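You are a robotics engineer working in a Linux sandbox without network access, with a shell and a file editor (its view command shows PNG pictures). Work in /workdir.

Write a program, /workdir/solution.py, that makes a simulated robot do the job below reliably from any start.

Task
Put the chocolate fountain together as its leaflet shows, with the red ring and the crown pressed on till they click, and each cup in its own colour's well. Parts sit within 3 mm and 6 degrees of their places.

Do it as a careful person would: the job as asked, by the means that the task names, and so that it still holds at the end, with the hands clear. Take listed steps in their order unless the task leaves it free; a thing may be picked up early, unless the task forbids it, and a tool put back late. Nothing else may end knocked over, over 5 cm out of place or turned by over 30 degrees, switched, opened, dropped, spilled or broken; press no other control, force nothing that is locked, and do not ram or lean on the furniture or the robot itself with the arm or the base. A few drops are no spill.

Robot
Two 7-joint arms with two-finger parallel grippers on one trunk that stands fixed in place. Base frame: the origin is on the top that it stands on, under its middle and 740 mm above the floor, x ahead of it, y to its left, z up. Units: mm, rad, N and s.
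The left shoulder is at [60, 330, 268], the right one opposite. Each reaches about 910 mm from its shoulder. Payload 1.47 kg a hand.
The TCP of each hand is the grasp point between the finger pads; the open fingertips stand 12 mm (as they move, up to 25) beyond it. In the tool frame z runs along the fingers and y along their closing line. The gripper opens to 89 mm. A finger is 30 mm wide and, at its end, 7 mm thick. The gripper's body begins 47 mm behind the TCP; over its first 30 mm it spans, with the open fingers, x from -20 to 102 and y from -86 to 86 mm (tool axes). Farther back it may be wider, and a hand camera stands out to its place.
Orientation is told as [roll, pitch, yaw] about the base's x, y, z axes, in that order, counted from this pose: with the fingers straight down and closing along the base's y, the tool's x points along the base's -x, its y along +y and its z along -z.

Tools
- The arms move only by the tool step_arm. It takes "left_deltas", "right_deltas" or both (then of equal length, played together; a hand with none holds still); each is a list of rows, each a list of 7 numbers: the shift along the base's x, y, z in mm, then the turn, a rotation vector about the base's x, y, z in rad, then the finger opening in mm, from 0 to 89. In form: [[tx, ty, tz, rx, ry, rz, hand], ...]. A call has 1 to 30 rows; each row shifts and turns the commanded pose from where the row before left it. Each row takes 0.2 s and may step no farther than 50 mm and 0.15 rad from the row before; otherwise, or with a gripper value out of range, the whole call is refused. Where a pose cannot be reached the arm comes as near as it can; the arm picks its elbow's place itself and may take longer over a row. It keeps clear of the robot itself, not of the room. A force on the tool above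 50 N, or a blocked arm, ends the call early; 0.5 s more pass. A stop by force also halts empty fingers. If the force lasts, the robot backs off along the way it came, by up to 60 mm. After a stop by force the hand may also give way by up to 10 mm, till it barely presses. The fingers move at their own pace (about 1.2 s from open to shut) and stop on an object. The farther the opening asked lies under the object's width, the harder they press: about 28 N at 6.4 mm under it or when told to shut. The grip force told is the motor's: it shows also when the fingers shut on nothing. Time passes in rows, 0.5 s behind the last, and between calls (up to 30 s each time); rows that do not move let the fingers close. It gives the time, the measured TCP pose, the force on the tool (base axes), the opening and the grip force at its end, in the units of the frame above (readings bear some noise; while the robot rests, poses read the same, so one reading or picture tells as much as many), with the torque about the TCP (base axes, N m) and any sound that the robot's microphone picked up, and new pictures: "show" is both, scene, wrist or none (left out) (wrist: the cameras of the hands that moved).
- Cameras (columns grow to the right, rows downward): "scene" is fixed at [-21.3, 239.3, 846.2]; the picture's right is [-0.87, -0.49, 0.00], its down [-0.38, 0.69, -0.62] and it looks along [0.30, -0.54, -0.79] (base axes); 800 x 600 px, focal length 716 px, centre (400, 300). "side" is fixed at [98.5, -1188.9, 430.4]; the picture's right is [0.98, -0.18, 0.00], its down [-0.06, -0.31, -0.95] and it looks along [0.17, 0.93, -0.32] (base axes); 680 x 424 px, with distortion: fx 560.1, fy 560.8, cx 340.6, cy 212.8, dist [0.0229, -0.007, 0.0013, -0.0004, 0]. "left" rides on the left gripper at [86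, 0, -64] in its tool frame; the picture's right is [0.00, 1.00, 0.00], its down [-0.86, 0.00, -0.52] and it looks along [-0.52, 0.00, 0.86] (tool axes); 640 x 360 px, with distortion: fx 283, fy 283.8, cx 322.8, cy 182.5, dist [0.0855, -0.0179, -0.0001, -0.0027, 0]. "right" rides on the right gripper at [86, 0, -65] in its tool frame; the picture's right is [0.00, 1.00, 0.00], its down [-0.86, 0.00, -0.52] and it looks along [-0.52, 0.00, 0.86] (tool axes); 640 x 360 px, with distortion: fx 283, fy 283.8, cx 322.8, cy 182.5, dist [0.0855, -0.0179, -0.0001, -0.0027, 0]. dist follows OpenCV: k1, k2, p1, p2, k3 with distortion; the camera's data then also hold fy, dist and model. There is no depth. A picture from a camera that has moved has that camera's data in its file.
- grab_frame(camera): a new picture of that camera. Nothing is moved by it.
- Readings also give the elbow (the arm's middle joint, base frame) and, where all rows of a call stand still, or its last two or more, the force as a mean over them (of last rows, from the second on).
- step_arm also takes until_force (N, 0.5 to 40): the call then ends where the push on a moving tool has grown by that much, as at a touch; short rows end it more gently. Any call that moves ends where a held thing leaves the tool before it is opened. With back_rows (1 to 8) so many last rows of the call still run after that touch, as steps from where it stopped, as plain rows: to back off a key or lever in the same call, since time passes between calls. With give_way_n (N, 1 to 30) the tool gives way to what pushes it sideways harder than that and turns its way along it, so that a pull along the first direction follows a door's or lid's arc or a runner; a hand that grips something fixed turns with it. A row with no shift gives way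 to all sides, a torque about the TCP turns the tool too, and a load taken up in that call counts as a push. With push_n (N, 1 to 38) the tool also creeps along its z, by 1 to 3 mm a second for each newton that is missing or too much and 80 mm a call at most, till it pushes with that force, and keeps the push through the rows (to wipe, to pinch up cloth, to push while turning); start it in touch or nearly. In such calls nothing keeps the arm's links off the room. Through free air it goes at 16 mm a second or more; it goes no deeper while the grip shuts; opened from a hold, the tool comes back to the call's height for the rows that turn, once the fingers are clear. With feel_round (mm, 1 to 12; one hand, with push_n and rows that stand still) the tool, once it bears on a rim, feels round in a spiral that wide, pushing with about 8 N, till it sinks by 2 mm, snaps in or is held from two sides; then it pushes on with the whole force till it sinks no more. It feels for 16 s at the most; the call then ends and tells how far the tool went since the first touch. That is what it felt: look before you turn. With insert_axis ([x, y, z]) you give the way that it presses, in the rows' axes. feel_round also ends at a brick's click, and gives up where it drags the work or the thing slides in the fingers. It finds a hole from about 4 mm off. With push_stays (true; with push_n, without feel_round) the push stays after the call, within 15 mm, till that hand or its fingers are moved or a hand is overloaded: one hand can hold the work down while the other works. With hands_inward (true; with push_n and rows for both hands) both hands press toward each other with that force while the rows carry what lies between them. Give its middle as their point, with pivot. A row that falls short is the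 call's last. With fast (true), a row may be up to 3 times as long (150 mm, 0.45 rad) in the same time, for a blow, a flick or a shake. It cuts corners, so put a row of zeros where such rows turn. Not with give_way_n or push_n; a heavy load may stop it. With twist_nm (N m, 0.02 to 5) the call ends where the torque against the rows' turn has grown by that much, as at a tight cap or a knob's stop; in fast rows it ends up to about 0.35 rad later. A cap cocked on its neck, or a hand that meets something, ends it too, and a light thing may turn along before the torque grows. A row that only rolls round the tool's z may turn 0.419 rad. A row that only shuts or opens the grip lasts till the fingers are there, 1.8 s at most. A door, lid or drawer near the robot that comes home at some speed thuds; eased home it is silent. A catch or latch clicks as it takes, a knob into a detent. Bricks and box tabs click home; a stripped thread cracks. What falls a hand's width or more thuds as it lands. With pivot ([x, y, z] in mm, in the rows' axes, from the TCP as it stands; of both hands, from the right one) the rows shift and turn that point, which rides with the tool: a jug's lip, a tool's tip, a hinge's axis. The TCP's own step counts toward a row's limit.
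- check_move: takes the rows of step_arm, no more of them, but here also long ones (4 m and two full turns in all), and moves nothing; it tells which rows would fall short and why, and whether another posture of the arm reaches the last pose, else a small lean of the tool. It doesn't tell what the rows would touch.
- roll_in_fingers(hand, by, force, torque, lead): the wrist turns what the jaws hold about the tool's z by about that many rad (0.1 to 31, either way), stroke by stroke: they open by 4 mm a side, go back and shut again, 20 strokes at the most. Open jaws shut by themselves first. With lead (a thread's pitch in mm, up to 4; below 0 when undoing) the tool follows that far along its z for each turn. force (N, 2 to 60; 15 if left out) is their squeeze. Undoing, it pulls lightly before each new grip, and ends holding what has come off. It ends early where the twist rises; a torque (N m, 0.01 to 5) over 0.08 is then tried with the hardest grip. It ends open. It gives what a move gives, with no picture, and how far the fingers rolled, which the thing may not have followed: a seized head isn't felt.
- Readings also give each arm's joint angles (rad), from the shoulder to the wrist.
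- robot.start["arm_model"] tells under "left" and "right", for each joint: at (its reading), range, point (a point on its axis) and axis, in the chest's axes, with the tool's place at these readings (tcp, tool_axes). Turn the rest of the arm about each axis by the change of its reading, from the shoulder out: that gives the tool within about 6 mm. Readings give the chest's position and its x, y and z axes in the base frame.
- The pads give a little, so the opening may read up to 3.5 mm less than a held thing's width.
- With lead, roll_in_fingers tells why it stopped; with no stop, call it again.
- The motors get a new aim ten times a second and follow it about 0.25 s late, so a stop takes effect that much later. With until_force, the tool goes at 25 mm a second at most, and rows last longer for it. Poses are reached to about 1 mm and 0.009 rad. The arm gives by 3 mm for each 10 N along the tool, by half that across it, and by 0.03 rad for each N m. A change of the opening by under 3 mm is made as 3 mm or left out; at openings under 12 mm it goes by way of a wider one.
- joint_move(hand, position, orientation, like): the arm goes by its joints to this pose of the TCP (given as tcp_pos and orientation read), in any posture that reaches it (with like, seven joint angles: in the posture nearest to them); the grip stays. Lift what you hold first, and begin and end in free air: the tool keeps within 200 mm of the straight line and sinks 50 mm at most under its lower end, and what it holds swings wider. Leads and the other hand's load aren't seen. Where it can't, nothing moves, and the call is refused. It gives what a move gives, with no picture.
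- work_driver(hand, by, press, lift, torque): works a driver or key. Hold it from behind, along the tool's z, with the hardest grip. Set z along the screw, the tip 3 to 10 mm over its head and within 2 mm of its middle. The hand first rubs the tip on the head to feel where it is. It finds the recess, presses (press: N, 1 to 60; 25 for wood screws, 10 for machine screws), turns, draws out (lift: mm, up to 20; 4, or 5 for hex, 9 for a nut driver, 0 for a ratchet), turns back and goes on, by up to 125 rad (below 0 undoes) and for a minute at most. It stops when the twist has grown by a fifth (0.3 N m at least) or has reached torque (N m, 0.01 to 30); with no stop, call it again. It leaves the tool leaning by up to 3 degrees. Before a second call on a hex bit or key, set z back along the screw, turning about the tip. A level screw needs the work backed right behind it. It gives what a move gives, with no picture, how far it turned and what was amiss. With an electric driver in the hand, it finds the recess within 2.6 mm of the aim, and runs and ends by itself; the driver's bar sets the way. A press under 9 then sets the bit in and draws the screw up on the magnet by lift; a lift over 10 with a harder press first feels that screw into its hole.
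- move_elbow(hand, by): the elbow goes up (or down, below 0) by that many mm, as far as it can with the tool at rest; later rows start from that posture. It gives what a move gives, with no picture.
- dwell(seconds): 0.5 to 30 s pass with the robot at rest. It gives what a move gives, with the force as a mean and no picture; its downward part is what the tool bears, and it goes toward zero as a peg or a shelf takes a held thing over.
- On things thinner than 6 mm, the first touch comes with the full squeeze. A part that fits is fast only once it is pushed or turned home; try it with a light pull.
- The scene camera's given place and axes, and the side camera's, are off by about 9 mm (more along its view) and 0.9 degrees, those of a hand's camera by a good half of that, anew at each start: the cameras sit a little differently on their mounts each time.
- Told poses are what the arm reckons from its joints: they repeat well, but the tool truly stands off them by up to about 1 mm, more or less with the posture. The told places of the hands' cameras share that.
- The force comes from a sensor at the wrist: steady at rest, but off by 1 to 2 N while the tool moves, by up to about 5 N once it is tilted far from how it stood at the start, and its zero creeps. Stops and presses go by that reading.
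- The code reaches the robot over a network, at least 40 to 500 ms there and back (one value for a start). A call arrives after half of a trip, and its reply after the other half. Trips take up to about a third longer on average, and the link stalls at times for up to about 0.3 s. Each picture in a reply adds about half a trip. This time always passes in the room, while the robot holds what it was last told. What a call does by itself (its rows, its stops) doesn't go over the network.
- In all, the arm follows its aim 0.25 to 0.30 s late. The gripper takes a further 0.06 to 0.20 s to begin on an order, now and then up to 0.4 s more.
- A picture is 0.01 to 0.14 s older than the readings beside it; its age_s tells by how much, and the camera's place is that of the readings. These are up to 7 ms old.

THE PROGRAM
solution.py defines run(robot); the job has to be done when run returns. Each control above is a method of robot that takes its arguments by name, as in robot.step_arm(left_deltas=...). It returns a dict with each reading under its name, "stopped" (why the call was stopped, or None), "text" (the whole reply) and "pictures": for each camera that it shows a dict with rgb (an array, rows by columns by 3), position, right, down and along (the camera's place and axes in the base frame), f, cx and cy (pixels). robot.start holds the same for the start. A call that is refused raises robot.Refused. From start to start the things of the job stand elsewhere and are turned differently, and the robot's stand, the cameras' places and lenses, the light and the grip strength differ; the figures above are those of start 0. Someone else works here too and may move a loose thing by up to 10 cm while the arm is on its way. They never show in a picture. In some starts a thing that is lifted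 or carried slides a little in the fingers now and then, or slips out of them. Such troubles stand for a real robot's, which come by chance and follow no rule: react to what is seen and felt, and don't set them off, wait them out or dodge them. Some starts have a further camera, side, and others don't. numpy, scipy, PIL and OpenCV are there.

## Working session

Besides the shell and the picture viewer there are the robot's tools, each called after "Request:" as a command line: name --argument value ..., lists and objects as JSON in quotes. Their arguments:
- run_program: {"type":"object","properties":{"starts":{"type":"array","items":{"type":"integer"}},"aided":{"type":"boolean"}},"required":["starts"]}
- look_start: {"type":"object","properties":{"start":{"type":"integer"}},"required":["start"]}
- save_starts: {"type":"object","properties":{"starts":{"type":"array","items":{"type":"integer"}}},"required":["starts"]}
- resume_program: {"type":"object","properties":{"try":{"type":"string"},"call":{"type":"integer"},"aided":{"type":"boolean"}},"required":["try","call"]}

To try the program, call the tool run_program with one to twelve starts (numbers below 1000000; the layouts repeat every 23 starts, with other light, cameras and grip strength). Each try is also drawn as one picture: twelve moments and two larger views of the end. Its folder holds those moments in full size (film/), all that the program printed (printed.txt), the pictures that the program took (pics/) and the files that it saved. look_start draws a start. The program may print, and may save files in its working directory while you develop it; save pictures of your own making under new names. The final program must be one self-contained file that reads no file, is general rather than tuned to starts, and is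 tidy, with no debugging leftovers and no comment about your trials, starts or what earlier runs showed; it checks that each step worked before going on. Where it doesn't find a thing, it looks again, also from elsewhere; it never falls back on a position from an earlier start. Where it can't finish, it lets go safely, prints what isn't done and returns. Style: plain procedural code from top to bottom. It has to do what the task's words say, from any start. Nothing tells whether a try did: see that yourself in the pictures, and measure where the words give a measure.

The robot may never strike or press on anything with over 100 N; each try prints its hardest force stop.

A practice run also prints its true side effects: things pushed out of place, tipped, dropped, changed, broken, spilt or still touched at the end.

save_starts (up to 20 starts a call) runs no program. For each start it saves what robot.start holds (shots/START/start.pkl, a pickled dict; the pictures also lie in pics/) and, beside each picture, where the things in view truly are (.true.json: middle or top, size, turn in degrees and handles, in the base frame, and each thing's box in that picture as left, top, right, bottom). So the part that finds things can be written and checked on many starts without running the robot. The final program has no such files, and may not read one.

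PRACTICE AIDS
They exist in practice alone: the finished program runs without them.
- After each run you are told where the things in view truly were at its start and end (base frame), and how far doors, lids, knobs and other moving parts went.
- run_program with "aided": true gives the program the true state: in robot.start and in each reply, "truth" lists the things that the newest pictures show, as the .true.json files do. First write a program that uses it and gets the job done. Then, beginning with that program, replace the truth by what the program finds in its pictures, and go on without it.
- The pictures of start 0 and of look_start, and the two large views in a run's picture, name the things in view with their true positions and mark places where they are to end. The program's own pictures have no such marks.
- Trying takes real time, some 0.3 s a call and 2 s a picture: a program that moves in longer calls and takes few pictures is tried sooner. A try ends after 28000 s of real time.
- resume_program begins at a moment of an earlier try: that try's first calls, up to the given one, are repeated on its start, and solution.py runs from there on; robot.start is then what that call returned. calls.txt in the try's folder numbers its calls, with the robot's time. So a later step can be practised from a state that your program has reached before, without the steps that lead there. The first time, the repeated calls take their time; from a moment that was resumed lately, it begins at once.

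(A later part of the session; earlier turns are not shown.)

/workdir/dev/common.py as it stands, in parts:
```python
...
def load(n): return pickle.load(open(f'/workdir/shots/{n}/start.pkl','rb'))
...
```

Request:
run_program --starts '[164,165,166,167,168,169,170,171,172,173,174,175]'

```text
start 164: the program ran to its end; ended at 1067 s after 697 calls; force stops 0; side effects: none; picture: runs/034_start164/film.png
truly, at the start (base frame, mm): fountain base middle [231.0, -309.0, 44.0], turned -98.0 degrees; fountain bowl middle [182.0, -90.0, 14.0], turned -152.0 degrees; fountain auger middle [352.0, -549.0, 61.0], turned -109.0 degrees; fountain tower middle [232.0, -617.0, 68.0], turned -94.0 degrees; large fountain tier middle [134.0, -503.0, 14.0], turned -65.0 degrees; medium fountain tier middle [345.0, -146.0, 14.0], turned 3.0 degrees; small fountain tier middle [395.0, -260.0, 14.0], turned -92.0 degrees; topping cup middle [420.0, -573.0, 17.0], turned 148.0 degrees; topping cup middle [318.0, -460.0, 17.0], turned -90.0 degrees; topping cup middle [503.0, -140.0, 17.0], turned -81.0 degrees; sealing ring middle [359.0, -6.0, 5.0], turned 81.0 degrees; fountain crown middle [405.0, -381.0, 12.0], turned 51.0 degrees; salad oil bottle middle [720.0, -20.0, 259.0], turned 170.0 degrees; spinner crank middle [714.0, -200.0, 288.0], turned to 0.0 degrees (shut 0.0, open 360.0); lid middle [720.0, -20.0, 354.0], turned 170.0 degrees; bee guard middle [412.0, 70.0, 7.0], turned -90.0 degrees
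truly, at the end (base frame, mm): fountain base middle [272.0, -324.0, 44.0], turned -108.0 degrees; fountain bowl middle [298.0, -333.0, 64.0], turned 158.0 degrees; fountain auger middle [297.0, -332.0, 137.0], turned -48.0 degrees; fountain tower middle [298.0, -332.0, 122.0], turned -63.0 degrees; large fountain tier middle [297.0, -332.0, 108.0], turned -4.0 degrees; medium fountain tier middle [298.0, -333.0, 138.0], turned -25.0 degrees; small fountain tier middle [298.0, -332.0, 166.0], turned -110.0 degrees; topping cup middle [247.0, -253.0, 27.0], turned 98.0 degrees; topping cup middle [207.0, -303.0, 27.0], turned 31.0 degrees; topping cup middle [211.0, -368.0, 27.0], turned 60.0 degrees; sealing ring middle [297.0, -333.0, 71.0], turned 62.0 degrees; fountain crown middle [298.0, -332.0, 194.0], turned 82.0 degrees; ant moat middle [350.0, 405.0, 11.0], turned -90.0 degrees; fountain leaflet middle [566.0, -415.0, 133.0], turned -89.0 degrees; feeder basin middle [245.0, 300.0, 12.0], turned -90.0 degrees; feeder leaflet middle [584.0, 410.0, 133.0], turned -90.0 degrees
truly, parts that move: spinner crank turns from 0 (shut) to 360 (open) degrees: 0 at the start, 0 to 0 on the way, 0 at the end
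The pink cup left the fingers
All parts are seen in their places

start 165: the program ran to its end; ended at 1173 s after 660 calls; force stops 0; side effects: none; picture: runs/034_start165/film.png
truly, at the start (base frame, mm): fountain base middle [248.0, -320.0, 44.0], turned -90.0 degrees; fountain bowl middle [170.0, -91.0, 14.0], turned -68.0 degrees; fountain auger middle [345.0, -581.0, 61.0], turned -97.0 degrees; fountain tower middle [411.0, -573.0, 68.0], turned -79.0 degrees; large fountain tier middle [69.0, -467.0, 14.0], turned -116.0 degrees; medium fountain tier middle [346.0, -112.0, 14.0], turned -14.0 degrees; small fountain tier middle [400.0, -276.0, 14.0], turned 109.0 degrees; topping cup middle [250.0, -604.0, 17.0], turned 28.0 degrees; topping cup middle [393.0, -392.0, 17.0], turned -44.0 degrees; topping cup middle [199.0, -456.0, 17.0], turned -2.0 degrees; sealing ring middle [364.0, -16.0, 5.0], turned 119.0 degrees; fountain crown middle [448.0, -80.0, 12.0], turned 54.0 degrees; salad oil bottle middle [720.0, -20.0, 259.0], turned 170.0 degrees; lid middle [720.0, -20.0, 354.0], turned 170.0 degrees; bee guard middle [412.0, 70.0, 7.0], turned -90.0 degrees; feeder flower middle [356.0, 62.0, 5.0], turned -39.0 degrees
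truly, at the end (base frame, mm): fountain base middle [267.0, -337.0, 44.0], turned -107.0 degrees; fountain bowl middle [293.0, -345.0, 64.0], turned -160.0 degrees; fountain auger middle [293.0, -345.0, 137.0], turned -47.0 degrees; fountain tower middle [293.0, -345.0, 122.0], turned -89.0 degrees; large fountain tier middle [293.0, -345.0, 108.0], turned -56.0 degrees; medium fountain tier middle [293.0, -345.0, 138.0], turned -52.0 degrees; small fountain tier middle [293.0, -345.0, 166.0], turned 90.0 degrees; topping cup middle [242.0, -266.0, 27.0], turned 87.0 degrees; topping cup middle [202.0, -317.0, 27.0], turned 74.0 degrees; topping cup middle [206.0, -381.0, 27.0], turned 16.0 degrees; sealing ring middle [293.0, -345.0, 71.0], turned 154.0 degrees; fountain crown middle [293.0, -345.0, 194.0], turned 26.0 degrees; ant moat middle [350.0, 405.0, 11.0], turned -90.0 degrees; fountain leaflet middle [582.0, -411.0, 133.0], turned -88.0 degrees; feeder basin middle [245.0, 300.0, 12.0], turned -90.0 degrees; feeder leaflet middle [584.0, 410.0, 133.0], turned -90.0 degrees
truly, parts that move: spinner crank turns from 0 (shut) to 360 (open) degrees: 0 at the start, 0 to 0 on the way, 0 at the end
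The medium tier was not taken; trying again
All parts are seen in their places

start 166: the program ran to its end; ended at 1050 s after 592 calls; force stops 0; side effects: none; picture: runs/034_start166/film.png
truly, at the start (base frame, mm): fountain base middle [270.0, -272.0, 44.0], turned -85.0 degrees; fountain bowl middle [243.0, -89.0, 14.0], turned -88.0 degrees; fountain auger middle [336.0, -558.0, 61.0], turned -70.0 degrees; fountain tower middle [350.0, -439.0, 68.0], turned -4.0 degrees; large fountain tier middle [221.0, -505.0, 14.0], turned -133.0 degrees; medium fountain tier middle [538.0, -54.0, 14.0], turned 110.0 degrees; small fountain tier middle [469.0, -181.0, 14.0], turned 158.0 degrees; topping cup middle [447.0, -553.0, 17.0], turned 16.0 degrees; topping cup middle [406.0, -368.0, 17.0], turned 176.0 degrees; topping cup middle [376.0, -105.0, 17.0], turned -6.0 degrees; sealing ring middle [404.0, 41.0, 5.0], turned 30.0 degrees; fountain crown middle [446.0, -304.0, 12.0], turned 0.0 degrees; fountain leaflet middle [634.0, -380.0, 133.0], turned -90.0 degrees; lid middle [770.0, 30.0, 354.0], turned 170.0 degrees; feeder flower middle [406.0, 112.0, 5.0], turned -39.0 degrees; bee guard middle [462.0, 120.0, 7.0], turned -90.0 degrees
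truly, at the end (base frame, mm): fountain base middle [270.0, -272.0, 44.0], turned -85.0 degrees; fountain bowl middle [298.0, -270.0, 64.0], turned -78.0 degrees; fountain auger middle [298.0, -269.0, 137.0], turned 35.0 degrees; fountain tower middle [298.0, -270.0, 122.0], turned 16.0 degrees; large fountain tier middle [299.0, -269.0, 108.0], turned -84.0 degrees; medium fountain tier middle [298.0, -270.0, 138.0], turned 89.0 degrees; small fountain tier middle [299.0, -270.0, 166.0], turned 136.0 degrees; topping cup middle [221.0, -215.0, 27.0], turned 86.0 degrees; topping cup middle [204.0, -277.0, 27.0], turned -63.0 degrees; topping cup middle [231.0, -335.0, 27.0], turned -56.0 degrees; sealing ring middle [297.0, -269.0, 71.0], turned 80.0 degrees; fountain crown middle [298.0, -270.0, 194.0], turned 26.0 degrees; feeder basin middle [295.0, 350.0, 12.0], turned -90.0 degrees; ant moat middle [400.0, 455.0, 11.0], turned -90.0 degrees; feeder flower middle [405.0, 294.0, 5.0], turned -90.0 degrees; fountain leaflet middle [634.0, -380.0, 133.0], turned -90.0 degrees
truly, parts that move: spinner crank turns from 0 (shut) to 360 (open) degrees: 0 at the start, 0 to 0 on the way, 0 at the end
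The small tier was not taken; trying again
All parts are seen in their places

start 167: the program ran to its end; ended at 924 s after 645 calls; force stops 0; side effects: none; picture: runs/034_start167/film.png
truly, at the start (base frame, mm): fountain base middle [314.0, -271.0, 44.0], turned -93.0 degrees; fountain bowl middle [167.0, -5.0, 14.0], turned -16.0 degrees; fountain auger middle [364.0, -569.0, 61.0], turned -93.0 degrees; fountain tower middle [459.0, -522.0, 68.0], turned 6.0 degrees; large fountain tier middle [151.0, -495.0, 14.0], turned -135.0 degrees; medium fountain tier middle [410.0, -120.0, 14.0], turned -90.0 degrees; small fountain tier middle [480.0, -218.0, 14.0], turned -91.0 degrees; topping cup middle [468.0, -297.0, 17.0], turned -136.0 degrees; topping cup middle [304.0, -470.0, 17.0], turned 105.0 degrees; topping cup middle [400.0, -404.0, 17.0], turned 162.0 degrees; sealing ring middle [549.0, -92.0, 5.0], turned 27.0 degrees; fountain crown middle [303.0, -110.0, 12.0], turned 171.0 degrees; fountain leaflet middle [634.0, -380.0, 133.0], turned -90.0 degrees; feeder flower middle [406.0, 112.0, 5.0], turned -39.0 degrees; bee guard middle [462.0, 120.0, 7.0], turned -90.0 degrees; feeder flower middle [405.0, 172.0, 5.0], turned -56.0 degrees
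truly, at the end (base frame, mm): fountain base middle [314.0, -271.0, 44.0], turned -93.0 degrees; fountain bowl middle [342.0, -273.0, 64.0], turned -106.0 degrees; fountain auger middle [342.0, -273.0, 137.0], turned -33.0 degrees; fountain tower middle [342.0, -273.0, 122.0], turned 65.0 degrees; large fountain tier middle [341.0, -273.0, 108.0], turned -85.0 degrees; medium fountain tier middle [341.0, -273.0, 138.0], turned -112.0 degrees; small fountain tier middle [341.0, -273.0, 166.0], turned -91.0 degrees; topping cup middle [273.0, -208.0, 27.0], turned -95.0 degrees; topping cup middle [248.0, -267.0, 27.0], turned -146.0 degrees; topping cup middle [266.0, -329.0, 27.0], turned -169.0 degrees; sealing ring middle [341.0, -273.0, 71.0], turned 6.0 degrees; fountain crown middle [342.0, -273.0, 194.0], turned 133.0 degrees; fountain leaflet middle [634.0, -380.0, 133.0], turned -90.0 degrees; feeder flower middle [405.0, 294.0, 5.0], turned -90.0 degrees; bee guard middle [462.0, 285.0, 7.0], turned -90.0 degrees; feeder flower middle [405.0, 233.0, 5.0], turned -73.0 degrees
truly, parts that move: spinner crank turns from 0 (shut) to 360 (open) degrees: 0 at the start, 0 to 0 on the way, 0 at the end
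The crown was not taken; trying again
All parts are seen in their places

start 168: the program ran to its end; ended at 1338 s after 741 calls; force stops 0; side effects: none; picture: runs/034_start168/film.png
truly, at the start (base frame, mm): fountain base middle [211.0, -314.0, 44.0], turned -178.0 degrees; fountain bowl middle [195.0, -26.0, 14.0], turned 52.0 degrees; fountain auger middle [386.0, -522.0, 61.0], turned -76.0 degrees; fountain tower middle [372.0, -445.0, 68.0], turned 35.0 degrees; large fountain tier middle [260.0, -488.0, 14.0], turned -88.0 degrees; medium fountain tier middle [362.0, -103.0, 14.0], turned -88.0 degrees; small fountain tier middle [356.0, -266.0, 14.0], turned 12.0 degrees; topping cup middle [464.0, -396.0, 17.0], turned 83.0 degrees; topping cup middle [488.0, -578.0, 17.0], turned -25.0 degrees; topping cup middle [449.0, -498.0, 17.0], turned 168.0 degrees; sealing ring middle [566.0, -101.0, 5.0], turned -151.0 degrees; fountain crown middle [471.0, -314.0, 12.0], turned -89.0 degrees; feeder flower middle [406.0, 112.0, 5.0], turned -39.0 degrees; fountain leaflet middle [634.0, -380.0, 133.0], turned -90.0 degrees; bee guard middle [462.0, 120.0, 7.0], turned -90.0 degrees; feeder flower middle [405.0, 172.0, 5.0], turned -56.0 degrees
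truly, at the end (base frame, mm): fountain base middle [208.0, -295.0, 44.0], turned 171.0 degrees; fountain bowl middle [204.0, -322.0, 64.0], turned 46.0 degrees; fountain auger middle [204.0, -322.0, 137.0], turned -9.0 degrees; fountain tower middle [204.0, -323.0, 122.0], turned 86.0 degrees; large fountain tier middle [204.0, -323.0, 108.0], turned -58.0 degrees; medium fountain tier middle [205.0, -322.0, 138.0], turned -128.0 degrees; small fountain tier middle [204.0, -322.0, 166.0], turned 21.0 degrees; topping cup middle [275.0, -260.0, 27.0], turned 152.0 degrees; topping cup middle [218.0, -229.0, 27.0], turned 146.0 degrees; topping cup middle [155.0, -242.0, 27.0], turned -22.0 degrees; sealing ring middle [204.0, -322.0, 71.0], turned 123.0 degrees; fountain crown middle [204.0, -323.0, 194.0], turned -86.0 degrees; feeder basin middle [295.0, 350.0, 12.0], turned -90.0 degrees; ant moat middle [400.0, 455.0, 11.0], turned -90.0 degrees; feeder flower middle [405.0, 294.0, 5.0], turned -90.0 degrees; bee guard middle [462.0, 285.0, 7.0], turned -90.0 degrees
truly, parts that move: spinner crank turns from 0 (shut) to 360 (open) degrees: 0 at the start, 0 to 0 on the way, 0 at the end
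The large tier was not taken; trying again
All parts are seen in their places

start 169: the program ran to its end; ended at 956 s after 626 calls; force stops 0; side effects: none; picture: runs/034_start169/film.png
truly, at the start (base frame, mm): fountain base middle [235.0, -316.0, 44.0], turned -92.0 degrees; fountain bowl middle [191.0, -45.0, 14.0], turned -177.0 degrees; fountain auger middle [395.0, -586.0, 61.0], turned -97.0 degrees; fountain tower middle [317.0, -531.0, 68.0], turned -5.0 degrees; large fountain tier middle [64.0, -532.0, 14.0], turned -169.0 degrees; medium fountain tier middle [366.0, -158.0, 14.0], turned -73.0 degrees; small fountain tier middle [416.0, -273.0, 14.0], turned -92.0 degrees; topping cup middle [201.0, -528.0, 17.0], turned -35.0 degrees; topping cup middle [420.0, -509.0, 17.0], turned 52.0 degrees; topping cup middle [318.0, -458.0, 17.0], turned -84.0 degrees; sealing ring middle [231.0, -170.0, 5.0], turned -175.0 degrees; fountain crown middle [373.0, -360.0, 12.0], turned -99.0 degrees; salad oil bottle middle [720.0, -20.0, 259.0], turned 170.0 degrees; bee guard middle [412.0, 70.0, 7.0], turned -90.0 degrees; lid middle [720.0, -20.0, 354.0], turned 170.0 degrees; feeder flower middle [356.0, 62.0, 5.0], turned -39.0 degrees
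truly, at the end (base frame, mm): fountain base middle [263.0, -293.0, 44.0], turned -66.0 degrees; fountain bowl middle [288.0, -282.0, 64.0], turned 143.0 degrees; fountain auger middle [288.0, -282.0, 137.0], turned -66.0 degrees; fountain tower middle [288.0, -282.0, 122.0], turned 44.0 degrees; large fountain tier middle [288.0, -283.0, 108.0], turned -91.0 degrees; medium fountain tier middle [288.0, -283.0, 138.0], turned -95.0 degrees; small fountain tier middle [288.0, -283.0, 166.0], turned -114.0 degrees; topping cup middle [198.0, -256.0, 27.0], turned 155.0 degrees; topping cup middle [203.0, -320.0, 27.0], turned 83.0 degrees; topping cup middle [246.0, -367.0, 27.0], turned -36.0 degrees; sealing ring middle [288.0, -282.0, 72.0], turned 152.0 degrees; fountain crown middle [288.0, -282.0, 194.0], turned -91.0 degrees; ant moat middle [350.0, 405.0, 11.0], turned -90.0 degrees; feeder basin middle [245.0, 300.0, 12.0], turned -90.0 degrees; feeder leaflet middle [584.0, 410.0, 133.0], turned -90.0 degrees; fountain leaflet middle [584.0, -430.0, 133.0], turned -90.0 degrees
truly, parts that move: spinner crank turns from 0 (shut) to 360 (open) degrees: 0 at the start, 0 to 0 on the way, 0 at the end
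The yellow cup was not taken; trying again
All parts are seen in their places

start 170: the program ran to its end; ended at 1167 s after 715 calls; force stops 0; side effects: none; picture: runs/034_start170/film.png
truly, at the start (base frame, mm): fountain base middle [317.0, -288.0, 44.0], turned -90.0 degrees; fountain bowl middle [271.0, -99.0, 14.0], turned -86.0 degrees; fountain auger middle [295.0, -427.0, 61.0], turned -122.0 degrees; fountain tower middle [396.0, -478.0, 68.0], turned 4.0 degrees; large fountain tier middle [178.0, -510.0, 14.0], turned -163.0 degrees; medium fountain tier middle [472.0, -119.0, 14.0], turned -89.0 degrees; small fountain tier middle [468.0, -238.0, 14.0], turned -92.0 degrees; topping cup middle [394.0, -552.0, 17.0], turned 13.0 degrees; topping cup middle [471.0, -464.0, 17.0], turned 143.0 degrees; topping cup middle [165.0, -260.0, 17.0], turned -139.0 degrees; sealing ring middle [473.0, -1.0, 5.0], turned 31.0 degrees; fountain crown middle [477.0, -362.0, 12.0], turned -93.0 degrees; feeder flower middle [406.0, 112.0, 5.0], turned -39.0 degrees; bee guard middle [462.0, 120.0, 7.0], turned -90.0 degrees; spinner crank middle [764.0, -150.0, 288.0], turned to 0.0 degrees (shut 0.0, open 360.0); feeder flower middle [405.0, 172.0, 5.0], turned -56.0 degrees
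truly, at the end (base frame, mm): fountain base middle [317.0, -288.0, 44.0], turned -90.0 degrees; fountain bowl middle [345.0, -288.0, 64.0], turned -140.0 degrees; fountain auger middle [344.0, -288.0, 137.0], turned -90.0 degrees; fountain tower middle [345.0, -287.0, 122.0], turned 16.0 degrees; large fountain tier middle [345.0, -287.0, 108.0], turned -122.0 degrees; medium fountain tier middle [345.0, -287.0, 138.0], turned -105.0 degrees; small fountain tier middle [345.0, -287.0, 166.0], turned -151.0 degrees; topping cup middle [273.0, -227.0, 27.0], turned 64.0 degrees; topping cup middle [251.0, -287.0, 27.0], turned -166.0 degrees; topping cup middle [273.0, -348.0, 27.0], turned 71.0 degrees; sealing ring middle [345.0, -288.0, 71.0], turned -10.0 degrees; fountain crown middle [345.0, -287.0, 194.0], turned -78.0 degrees; feeder basin middle [295.0, 350.0, 12.0], turned -90.0 degrees; ant moat middle [400.0, 455.0, 11.0], turned -90.0 degrees; fountain leaflet middle [628.0, -374.0, 133.0], turned -90.0 degrees; feeder flower middle [405.0, 294.0, 5.0], turned -90.0 degrees
truly, parts that move: spinner crank turns from 0 (shut) to 360 (open) degrees: 0 at the start, 0 to 0 on the way, 0 at the end
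The tower left the fingers
The large tier was not taken; trying again
All parts are seen in their places

start 171: the program ran to its end; ended at 863 s after 590 calls; force stops 0; side effects: none; picture: runs/034_start171/film.png
truly, at the start (base frame, mm): fountain base middle [223.0, -287.0, 44.0], turned -87.0 degrees; fountain bowl middle [235.0, -91.0, 14.0], turned 87.0 degrees; fountain auger middle [310.0, -528.0, 61.0], turned -82.0 degrees; fountain tower middle [391.0, -549.0, 68.0], turned -168.0 degrees; large fountain tier middle [189.0, -558.0, 14.0], turned 134.0 degrees; medium fountain tier middle [364.0, -115.0, 14.0], turned -89.0 degrees; small fountain tier middle [409.0, -253.0, 14.0], turned 90.0 degrees; topping cup middle [82.0, -422.0, 17.0], turned 8.0 degrees; topping cup middle [412.0, -472.0, 17.0], turned 63.0 degrees; topping cup middle [265.0, -414.0, 17.0], turned -85.0 degrees; sealing ring middle [511.0, -124.0, 5.0], turned -115.0 degrees; fountain crown middle [400.0, -372.0, 12.0], turned -158.0 degrees; lid middle [720.0, -20.0, 354.0], turned 170.0 degrees; salad oil bottle middle [720.0, -20.0, 259.0], turned 170.0 degrees; spinner crank middle [714.0, -200.0, 288.0], turned to 0.0 degrees (shut 0.0, open 360.0); bee guard middle [412.0, 70.0, 7.0], turned -90.0 degrees
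truly, at the end (base frame, mm): fountain base middle [265.0, -292.0, 44.0], turned -99.0 degrees; fountain bowl middle [293.0, -296.0, 64.0], turned 55.0 degrees; fountain auger middle [292.0, -295.0, 137.0], turned -39.0 degrees; fountain tower middle [293.0, -296.0, 122.0], turned -148.0 degrees; large fountain tier middle [294.0, -296.0, 108.0], turned -168.0 degrees; medium fountain tier middle [294.0, -296.0, 138.0], turned -60.0 degrees; small fountain tier middle [293.0, -296.0, 166.0], turned 100.0 degrees; topping cup middle [231.0, -225.0, 27.0], turned -171.0 degrees; topping cup middle [199.0, -281.0, 27.0], turned 92.0 degrees; topping cup middle [213.0, -345.0, 27.0], turned -65.0 degrees; sealing ring middle [292.0, -296.0, 71.0], turned -87.0 degrees; fountain crown middle [293.0, -296.0, 194.0], turned -160.0 degrees; ant moat middle [350.0, 405.0, 11.0], turned -90.0 degrees; feeder basin middle [245.0, 300.0, 12.0], turned -90.0 degrees; feeder leaflet middle [584.0, 410.0, 133.0], turned -90.0 degrees; fountain leaflet middle [584.0, -430.0, 133.0], turned -90.0 degrees
truly, parts that move: spinner crank turns from 0 (shut) to 360 (open) degrees: 0 at the start, 0 to 0 on the way, 0 at the end
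All parts are seen in their places

start 172: the program ran to its end; ended at 975 s after 602 calls; force stops 0; side effects: none; picture: runs/034_start172/film.png
truly, at the start (base frame, mm): fountain base middle [245.0, -400.0, 44.0], turned -85.0 degrees; fountain bowl middle [98.0, -183.0, 14.0], turned 75.0 degrees; fountain auger middle [339.0, -669.0, 61.0], turned -67.0 degrees; fountain tower middle [114.0, -641.0, 68.0], turned -180.0 degrees; large fountain tier middle [7.0, -520.0, 14.0], turned -89.0 degrees; medium fountain tier middle [266.0, -223.0, 14.0], turned -99.0 degrees; small fountain tier middle [452.0, -161.0, 14.0], turned 62.0 degrees; topping cup middle [387.0, -411.0, 17.0], turned 66.0 degrees; topping cup middle [364.0, -597.0, 17.0], turned -10.0 degrees; topping cup middle [387.0, -506.0, 17.0], turned 91.0 degrees; sealing ring middle [276.0, -98.0, 5.0], turned 135.0 degrees; fountain crown middle [257.0, -575.0, 12.0], turned -28.0 degrees; lid middle [670.0, -70.0, 354.0], turned 170.0 degrees; salad oil bottle middle [670.0, -70.0, 259.0], turned 170.0 degrees; bee guard middle [362.0, 20.0, 7.0], turned -90.0 degrees; feeder flower middle [306.0, 12.0, 5.0], turned -39.0 degrees
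truly, at the end (base frame, mm): fountain base middle [246.0, -436.0, 44.0], turned -94.0 degrees; fountain bowl middle [273.0, -438.0, 64.0], turned -25.0 degrees; fountain auger middle [273.0, -438.0, 137.0], turned -95.0 degrees; fountain tower middle [273.0, -438.0, 122.0], turned -117.0 degrees; large fountain tier middle [274.0, -438.0, 108.0], turned -34.0 degrees; medium fountain tier middle [274.0, -438.0, 138.0], turned -148.0 degrees; small fountain tier middle [273.0, -438.0, 166.0], turned 7.0 degrees; topping cup middle [206.0, -373.0, 27.0], turned 57.0 degrees; topping cup middle [179.0, -432.0, 27.0], turned 33.0 degrees; topping cup middle [198.0, -494.0, 27.0], turned 80.0 degrees; sealing ring middle [273.0, -438.0, 71.0], turned 69.0 degrees; fountain crown middle [273.0, -438.0, 194.0], turned 13.0 degrees; fountain leaflet middle [534.0, -480.0, 133.0], turned -90.0 degrees; ant moat middle [300.0, 355.0, 11.0], turned -90.0 degrees; feeder leaflet middle [534.0, 360.0, 133.0], turned -90.0 degrees; feeder basin middle [195.0, 250.0, 12.0], turned -90.0 degrees
truly, parts that move: spinner crank turns from 0 (shut) to 360 (open) degrees: 0 at the start, 0 to 0 on the way, 0 at the end
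All parts are seen in their places

start 173: the program ran to its end; ended at 889 s after 594 calls; force stops 0; side effects: none; picture: runs/034_start173/film.png
truly, at the start (base frame, mm): fountain base middle [240.0, -328.0, 44.0], turned -84.0 degrees; fountain bowl middle [174.0, -132.0, 14.0], turned 7.0 degrees; fountain auger middle [314.0, -622.0, 61.0], turned -76.0 degrees; fountain tower middle [411.0, -496.0, 68.0], turned 28.0 degrees; large fountain tier middle [164.0, -494.0, 14.0], turned -84.0 degrees; medium fountain tier middle [458.0, -125.0, 14.0], turned 161.0 degrees; small fountain tier middle [422.0, -264.0, 14.0], turned -79.0 degrees; topping cup middle [400.0, -580.0, 17.0], turned 92.0 degrees; topping cup middle [342.0, -179.0, 17.0], turned 131.0 degrees; topping cup middle [274.0, -486.0, 17.0], turned -133.0 degrees; sealing ring middle [326.0, -8.0, 5.0], turned -122.0 degrees; fountain crown middle [422.0, -407.0, 12.0], turned 169.0 degrees; salad oil bottle middle [720.0, -20.0, 259.0], turned 170.0 degrees; spinner crank middle [714.0, -200.0, 288.0], turned to 0.0 degrees (shut 0.0, open 360.0); fountain leaflet middle [584.0, -430.0, 133.0], turned -90.0 degrees; bee guard middle [412.0, 70.0, 7.0], turned -90.0 degrees
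truly, at the end (base frame, mm): fountain base middle [278.0, -337.0, 44.0], turned -85.0 degrees; fountain bowl middle [304.0, -335.0, 64.0], turned -85.0 degrees; fountain auger middle [305.0, -335.0, 137.0], turned -24.0 degrees; fountain tower middle [305.0, -335.0, 122.0], turned 66.0 degrees; large fountain tier middle [305.0, -334.0, 108.0], turned -48.0 degrees; medium fountain tier middle [305.0, -335.0, 138.0], turned 140.0 degrees; small fountain tier middle [305.0, -335.0, 166.0], turned -71.0 degrees; topping cup middle [227.0, -281.0, 27.0], turned 134.0 degrees; topping cup middle [212.0, -343.0, 27.0], turned 62.0 degrees; topping cup middle [238.0, -401.0, 27.0], turned -103.0 degrees; sealing ring middle [304.0, -335.0, 72.0], turned -147.0 degrees; fountain crown middle [305.0, -335.0, 194.0], turned 173.0 degrees; ant moat middle [350.0, 405.0, 11.0], turned -90.0 degrees; fountain leaflet middle [584.0, -430.0, 133.0], turned -90.0 degrees; feeder basin middle [245.0, 300.0, 12.0], turned -90.0 degrees; feeder leaflet middle [584.0, 410.0, 133.0], turned -90.0 degrees
truly, parts that move: spinner crank turns from 0 (shut) to 360 (open) degrees: 0 at the start, 0 to 0 on the way, 0 at the end
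All parts are seen in their places

start 174: the program ran to its end; ended at 1054 s after 593 calls; force stops 0; side effects: none; picture: runs/034_start174/film.png
truly, at the start (base frame, mm): fountain base middle [226.0, -325.0, 44.0], turned -91.0 degrees; fountain bowl middle [209.0, -128.0, 14.0], turned -174.0 degrees; fountain auger middle [365.0, -616.0, 61.0], turned -114.0 degrees; fountain tower middle [335.0, -524.0, 68.0], turned 26.0 degrees; large fountain tier middle [142.0, -536.0, 14.0], turned 162.0 degrees; medium fountain tier middle [356.0, -133.0, 14.0], turned 15.0 degrees; small fountain tier middle [407.0, -334.0, 14.0], turned -125.0 degrees; topping cup middle [270.0, -618.0, 17.0], turned -78.0 degrees; topping cup middle [365.0, -434.0, 17.0], turned 7.0 degrees; topping cup middle [255.0, -535.0, 17.0], turned 21.0 degrees; sealing ring middle [349.0, -20.0, 5.0], turned -119.0 degrees; fountain crown middle [526.0, -149.0, 12.0], turned -104.0 degrees; bee guard middle [412.0, 70.0, 7.0], turned -90.0 degrees; feeder flower middle [356.0, 62.0, 5.0], turned -39.0 degrees; salad oil bottle middle [720.0, -20.0, 259.0], turned 170.0 degrees; lid middle [720.0, -20.0, 354.0], turned 170.0 degrees
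truly, at the end (base frame, mm): fountain base middle [264.0, -314.0, 44.0], turned -66.0 degrees; fountain bowl middle [290.0, -303.0, 64.0], turned 136.0 degrees; fountain auger middle [289.0, -303.0, 137.0], turned -66.0 degrees; fountain tower middle [290.0, -302.0, 122.0], turned 55.0 degrees; large fountain tier middle [291.0, -303.0, 108.0], turned -156.0 degrees; medium fountain tier middle [290.0, -303.0, 138.0], turned -16.0 degrees; small fountain tier middle [290.0, -302.0, 166.0], turned -99.0 degrees; topping cup middle [199.0, -276.0, 27.0], turned -9.0 degrees; topping cup middle [203.0, -341.0, 27.0], turned 57.0 degrees; topping cup middle [248.0, -387.0, 27.0], turned 72.0 degrees; sealing ring middle [289.0, -303.0, 71.0], turned -179.0 degrees; fountain crown middle [290.0, -302.0, 194.0], turned -122.0 degrees; ant moat middle [350.0, 405.0, 11.0], turned -90.0 degrees; fountain leaflet middle [577.0, -418.0, 133.0], turned -91.0 degrees; feeder leaflet middle [584.0, 410.0, 133.0], turned -90.0 degrees; feeder flower middle [355.0, 244.0, 5.0], turned -90.0 degrees
truly, parts that move: spinner crank turns from 0 (shut) to 360 (open) degrees: 0 at the start, 0 to 0 on the way, 0 at the end
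All parts are seen in their places

start 175: the program ran to its end; ended at 831 s after 613 calls; force stops 0; side effects: none; picture: runs/034_start175/film.png
truly, at the start (base frame, mm): fountain base middle [303.0, -131.0, 44.0], turned -93.0 degrees; fountain bowl middle [184.0, 86.0, 14.0], turned -58.0 degrees; fountain auger middle [369.0, -445.0, 61.0], turned -93.0 degrees; fountain tower middle [458.0, -273.0, 68.0], turned 1.0 degrees; large fountain tier middle [260.0, -377.0, 14.0], turned 56.0 degrees; medium fountain tier middle [433.0, 49.0, 14.0], turned -8.0 degrees; small fountain tier middle [461.0, -86.0, 14.0], turned -117.0 degrees; topping cup middle [477.0, -405.0, 17.0], turned -16.0 degrees; topping cup middle [377.0, -313.0, 17.0], turned 132.0 degrees; topping cup middle [98.0, -143.0, 17.0], turned 53.0 degrees; sealing ring middle [517.0, 152.0, 5.0], turned -40.0 degrees; fountain crown middle [469.0, -187.0, 12.0], turned 92.0 degrees; spinner crank middle [764.0, -50.0, 288.0], turned to 0.0 degrees (shut 0.0, open 360.0); fountain leaflet middle [634.0, -280.0, 133.0], turned -90.0 degrees; bee guard middle [462.0, 220.0, 7.0], turned -90.0 degrees; feeder flower middle [406.0, 212.0, 5.0], turned -39.0 degrees
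truly, at the end (base frame, mm): fountain base middle [303.0, -131.0, 44.0], turned -93.0 degrees; fountain bowl middle [330.0, -132.0, 64.0], turned -78.0 degrees; fountain auger middle [330.0, -132.0, 137.0], turned -32.0 degrees; fountain tower middle [330.0, -132.0, 122.0], turned 30.0 degrees; large fountain tier middle [330.0, -132.0, 108.0], turned 115.0 degrees; medium fountain tier middle [331.0, -132.0, 138.0], turned -9.0 degrees; small fountain tier middle [330.0, -131.0, 166.0], turned -118.0 degrees; topping cup middle [261.0, -68.0, 27.0], turned 33.0 degrees; topping cup middle [237.0, -127.0, 27.0], turned 162.0 degrees; topping cup middle [255.0, -188.0, 27.0], turned -18.0 degrees; sealing ring middle [330.0, -132.0, 71.0], turned -69.0 degrees; fountain crown middle [330.0, -132.0, 194.0], turned 79.0 degrees; feeder basin middle [295.0, 450.0, 12.0], turned -90.0 degrees; feeder flower middle [405.0, 394.0, 5.0], turned -90.0 degrees; perch ring middle [280.0, 280.0, 12.0], turned -90.0 degrees; feeder flower middle [405.0, 333.0, 5.0], turned -73.0 degrees
truly, parts that move: spinner crank turns from 0 (shut) to 360 (open) degrees: 0 at the start, 0 to 0 on the way, 0 at the end
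All parts are seen in their places
```

```bash
cd /workdir; cmp solution.py dev/final_v9.py && python3 dev/ends.py 034; for s in 169 173 171; do echo == $s; head -c 600 runs/034_start$s/calls.txt; echo; grep -n -i "snap\|click" runs/034_start$s/calls.txt | cut -c1-300; done; ls runs/034_start169 runs/034_start169/film
```

```text
== 169
1 4.2 s step_arm
2 6.2 s step_arm
3 8.0 s joint_move
4 8.8 s step_arm
5 11.1 s joint_move
6 12.7 s step_arm
7 14.2 s joint_move
8 15.1 s step_arm
9 16.8 s joint_move
10 17.6 s step_arm
11 20.9 s joint_move
12 21.7 s step_arm
13 23.3 s joint_move
14 24.9 s joint_move
15 25.8 s step_arm
16 27.2 s joint_move
17 28.0 s step_arm
18 29.4 s joint_move
19 30.2 s step_arm
20 31.9 s joint_move
21 32.7 s step_arm
22 34.2 s joint_move
23 35.6 s joint_move
24 36.5 s step_arm
25 38.1 s joint_move
26 39.7 s joint_move
27 41.4 s joint_move
28 43.0 s joint_move
29 43.8 s step_arm
30 45.5 s joint_move
31 46.3 s
== 173
1 3.4 s step_arm
2 5.4 s step_arm
3 8.2 s joint_move
4 9.0 s step_arm
5 11.3 s joint_move
6 12.9 s step_arm
7 14.5 s joint_move
8 15.3 s step_arm
9 16.9 s joint_move
10 17.7 s step_arm
11 21.0 s joint_move
12 21.8 s step_arm
13 23.7 s joint_move
14 25.5 s joint_move
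15 26.3 s step_arm
16 27.8 s joint_move
17 28.6 s step_arm
18 30.0 s joint_move
19 30.8 s step_arm
20 32.7 s joint_move
21 33.5 s step_arm
22 35.2 s joint_move
23 36.6 s joint_move
24 37.5 s step_arm
25 39.1 s joint_move
26 40.7 s joint_move
27 42.3 s joint_move
28 43.9 s joint_move
29 44.8 s step_arm
30 46.4 s joint_move
31 47.3 s
== 171
1 4.4 s step_arm
2 6.4 s step_arm
3 8.3 s joint_move
4 9.1 s step_arm
5 11.3 s joint_move
6 12.8 s step_arm
7 14.4 s joint_move
8 15.2 s step_arm
9 16.9 s joint_move
10 17.7 s step_arm
11 21.0 s joint_move
12 21.8 s step_arm
13 23.7 s joint_move
14 25.4 s joint_move
15 26.2 s step_arm
16 28.2 s joint_move
17 29.0 s step_arm
18 31.1 s joint_move
19 31.9 s step_arm
20 33.5 s joint_move
21 34.3 s step_arm
22 35.8 s joint_move
23 38.0 s joint_move
24 38.8 s step_arm
25 40.6 s joint_move
26 42.3 s joint_move
27 44.6 s joint_move
28 46.2 s joint_move
29 47.0 s step_arm
30 48.6 s joint_move
31 49.4 s
runs/034_start169:
calls.txt
film
film.png
pics
printed.txt
solution.py

runs/034_start169/film:
00_0s.png
01_38s.png
02_90s.png
03_136s.png
04_176s.png
05_243s.png
06_300s.png
07_416s.png
08_513s.png
09_705s.png
10_836s.png
11_956s.png
```

View /tmp/ends.png

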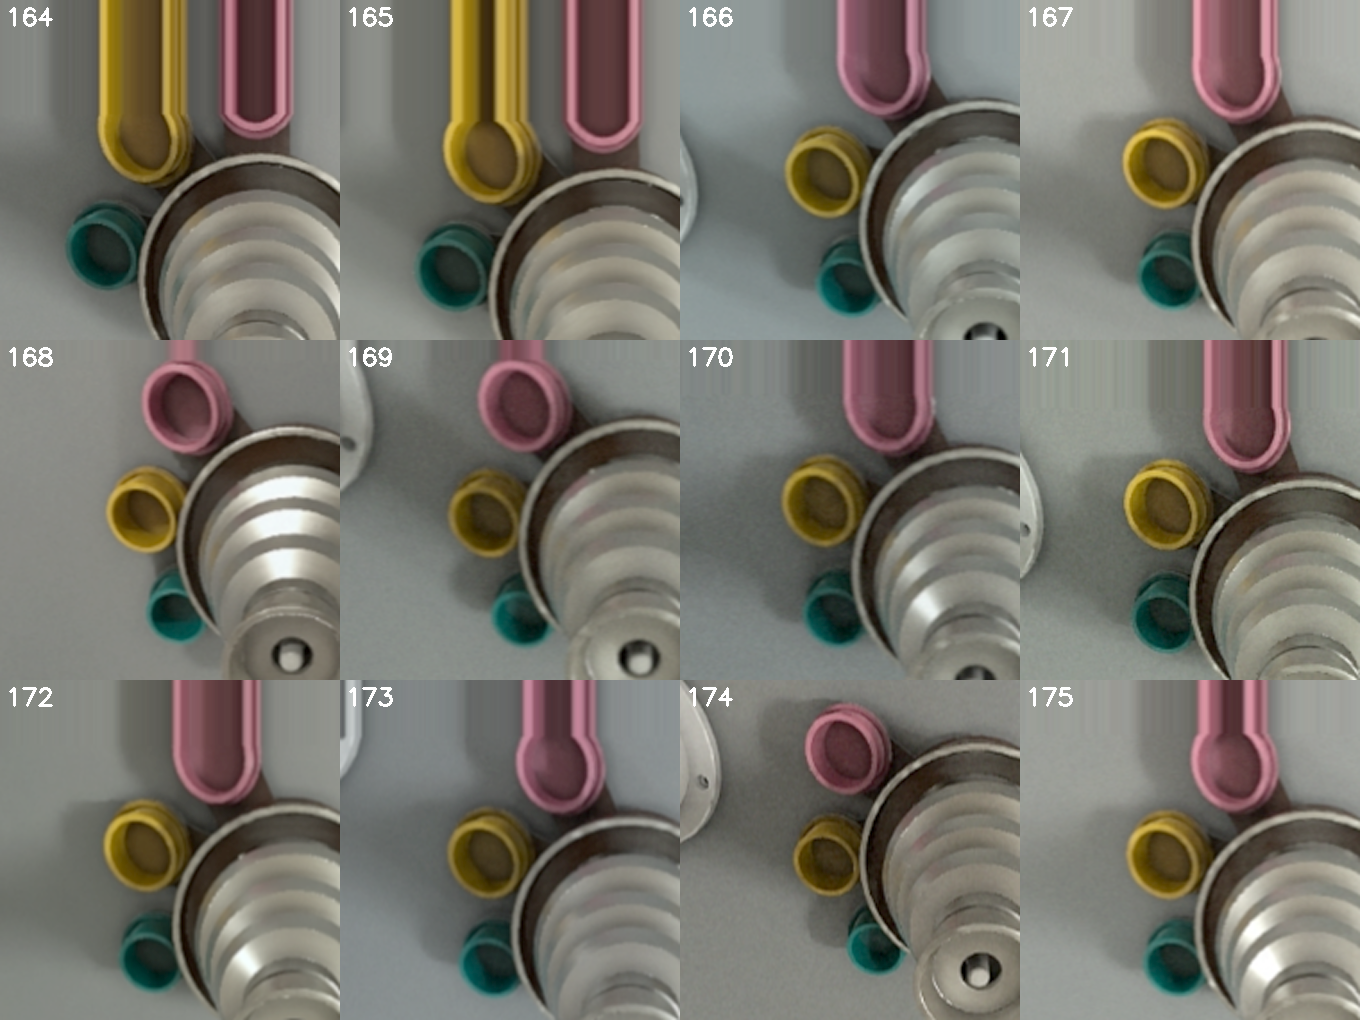

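```bash
cd /workdir && python3 - <<'E'
import pickle,glob,os
for d in sorted(glob.glob('runs/02[1239]*')+glob.glob('runs/03[03]*')+glob.glob('runs/025*')):
    f=d+'/log.pkl'
    if not os.path.exists(f): continue
    try: L=pickle.load(open(f,'rb'))
    except Exception as e: print(d,e); continue
    if isinstance(L,dict): L=L.get('LOG') or list(L.values())[0]
    zs=[];cs=[];lf=[]
    for p in L:
        for t in p.get('truth') or []:
            c=t.get('centre') or t.get('middle')
            if c is None: continue
            if 'sealing' in t['name'] and 60<c[2]<76 and (not zs or zs[-1]!=round(c[2],1)): zs.append(round(c[2],1))
            if t['name']=='fountain leaflet':
                v=(round(c[0]),round(c[1]))
                if not lf or lf[-1]!=v: lf.append(v)
    n=open(d+'/notes.txt').read().count('snap')
    if zs or lf: print(d[5:],int(d.split('start')[1])%23,'ring',zs,'snaps',n,'leaflet',lf)
    del L
E
```

```text
021_start47 1 ring [71.0] snaps 2 leaflet [(637, -171)]
021_start48 2 ring [71.0] snaps 2 leaflet [(634, -380)]
021_start49 3 ring [71.0] snaps 2 leaflet [(566, -415)]
021_start50 4 ring [72.0] snaps 0 leaflet [(582, -411)]
021_start51 5 ring [71.0] snaps 2 leaflet [(634, -380)]
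021_start52 6 ring [72.0] snaps 0 leaflet [(634, -380)]
021_start53 7 ring [71.0] snaps 2 leaflet [(634, -380)]
021_start54 8 ring [71.0] snaps 2 leaflet [(584, -430)]
021_start55 9 ring [71.0] snaps 2 leaflet [(628, -374)]
021_start56 10 ring [71.0] snaps 2 leaflet [(584, -430)]
021_start57 11 ring [71.0, 72.0] snaps 2 leaflet [(534, -480)]
022_start1000 11 ring [] snaps 0 leaflet [(534, -480)]
022_start1001 12 ring [] snaps 0 leaflet [(584, -430)]
022_start1002 13 ring [] snaps 0 leaflet [(577, -418)]
022_start58 12 ring [72.0, 71.0] snaps 2 leaflet [(584, -430)]
022_start59 13 ring [72.0, 71.0] snaps 2 leaflet [(577, -418)]
022_start63 17 ring [71.0] snaps 2 leaflet [(634, -380)]
022_start64 18 ring [71.0] snaps 2 leaflet [(634, -280)]
022_start65 19 ring [] snaps 0 leaflet [(584, -430)]
022_start67 21 ring [72.0, 71.0] snaps 2 leaflet [(584, -430)]
022_start68 22 ring [71.0] snaps 2 leaflet [(584, -480)]
022_start69 0 ring [72.0, 71.0, 72.0] snaps 2 leaflet [(578, -330)]
023_start1003 14 ring [] snaps 0 leaflet [(634, -280)]
023_start1004 15 ring [] snaps 0 leaflet [(630, -171)]
023_start1005 16 ring [] snaps 0 leaflet [(634, -380)]
023_start70 1 ring [71.0] snaps 2 leaflet [(637, -171)]
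023_start71 2 ring [72.0, 71.0] snaps 2 leaflet [(634, -380)]
023_start72 3 ring [72.0, 71.0] snaps 2 leaflet [(566, -415)]
023_start73 4 ring [71.0] snaps 2 leaflet [(582, -411)]
023_start74 5 ring [72.0, 71.0, 72.0] snaps 2 leaflet [(634, -380)]
023_start76 7 ring [71.0] snaps 2 leaflet [(634, -380)]
023_start77 8 ring [71.0] snaps 2 leaflet [(584, -430)]
023_start79 10 ring [72.0, 71.0] snaps 2 leaflet [(584, -430)]
023_start88 19 ring [72.0, 71.0] snaps 2 leaflet [(584, -430)]
025_start1000 11 ring [] snaps 0 leaflet [(534, -480)]
025_start1003 14 ring [] snaps 0 leaflet [(634, -280)]
025_start104 12 ring [72.0, 71.0, 72.0] snaps 2 leaflet [(584, -430)]
025_start111 19 ring [71.0, 72.0] snaps 2 leaflet [(584, -430)]
025_start2000 22 ring [] snaps 0 leaflet [(584, -480)]
025_start2002 1 ring [] snaps 0 leaflet [(637, -171)]
025_start2004 3 ring [] snaps 0 leaflet [(566, -415)]
025_start2011 10 ring [] snaps 0 leaflet [(584, -430)]
029_start126 11 ring [71.0, 72.0] snaps 2 leaflet [(534, -480)]
029_start127 12 ring [72.0, 71.0] snaps 2 leaflet [(584, -430)]
029_start128 13 ring [71.0] snaps 1 leaflet [(577, -418)]
029_start134 19 ring [72.0] snaps 1 leaflet [(584, -430)]
029_start2002 1 ring [] snaps 0 leaflet [(637, -171)]
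029_start2004 3 ring [] snaps 0 leaflet [(566, -415)]
029_start2010 9 ring [] snaps 0 leaflet [(628, -374)]
029_start3004 14 ring [71.0] snaps 1 leaflet [(634, -280)]
029_start3007 17 ring [72.0, 71.0] snaps 1 leaflet [(634, -380)]
029_start3010 20 ring [71.0] snaps 1 leaflet [(634, -380)]
030_start4015 13 ring [72.0, 71.0] snaps 2 leaflet [(577, -418)]
030_start4021 19 ring [72.0, 71.0] snaps 2 leaflet [(584, -430)]
030_start4038 13 ring [72.0, 71.0] snaps 2 leaflet [(577, -418)]
030_start4044 19 ring [72.0, 71.0] snaps 2 leaflet [(584, -430)]
033_start161 0 ring [71.0] snaps 2 leaflet [(578, -330)]
033_start2002 1 ring [] snaps 0 leaflet [(637, -171)]
033_start3004 14 ring [71.0] snaps 1 leaflet [(634, -280)]
033_start3007 17 ring [72.0, 71.0] snaps 1 leaflet [(634, -380)]
```

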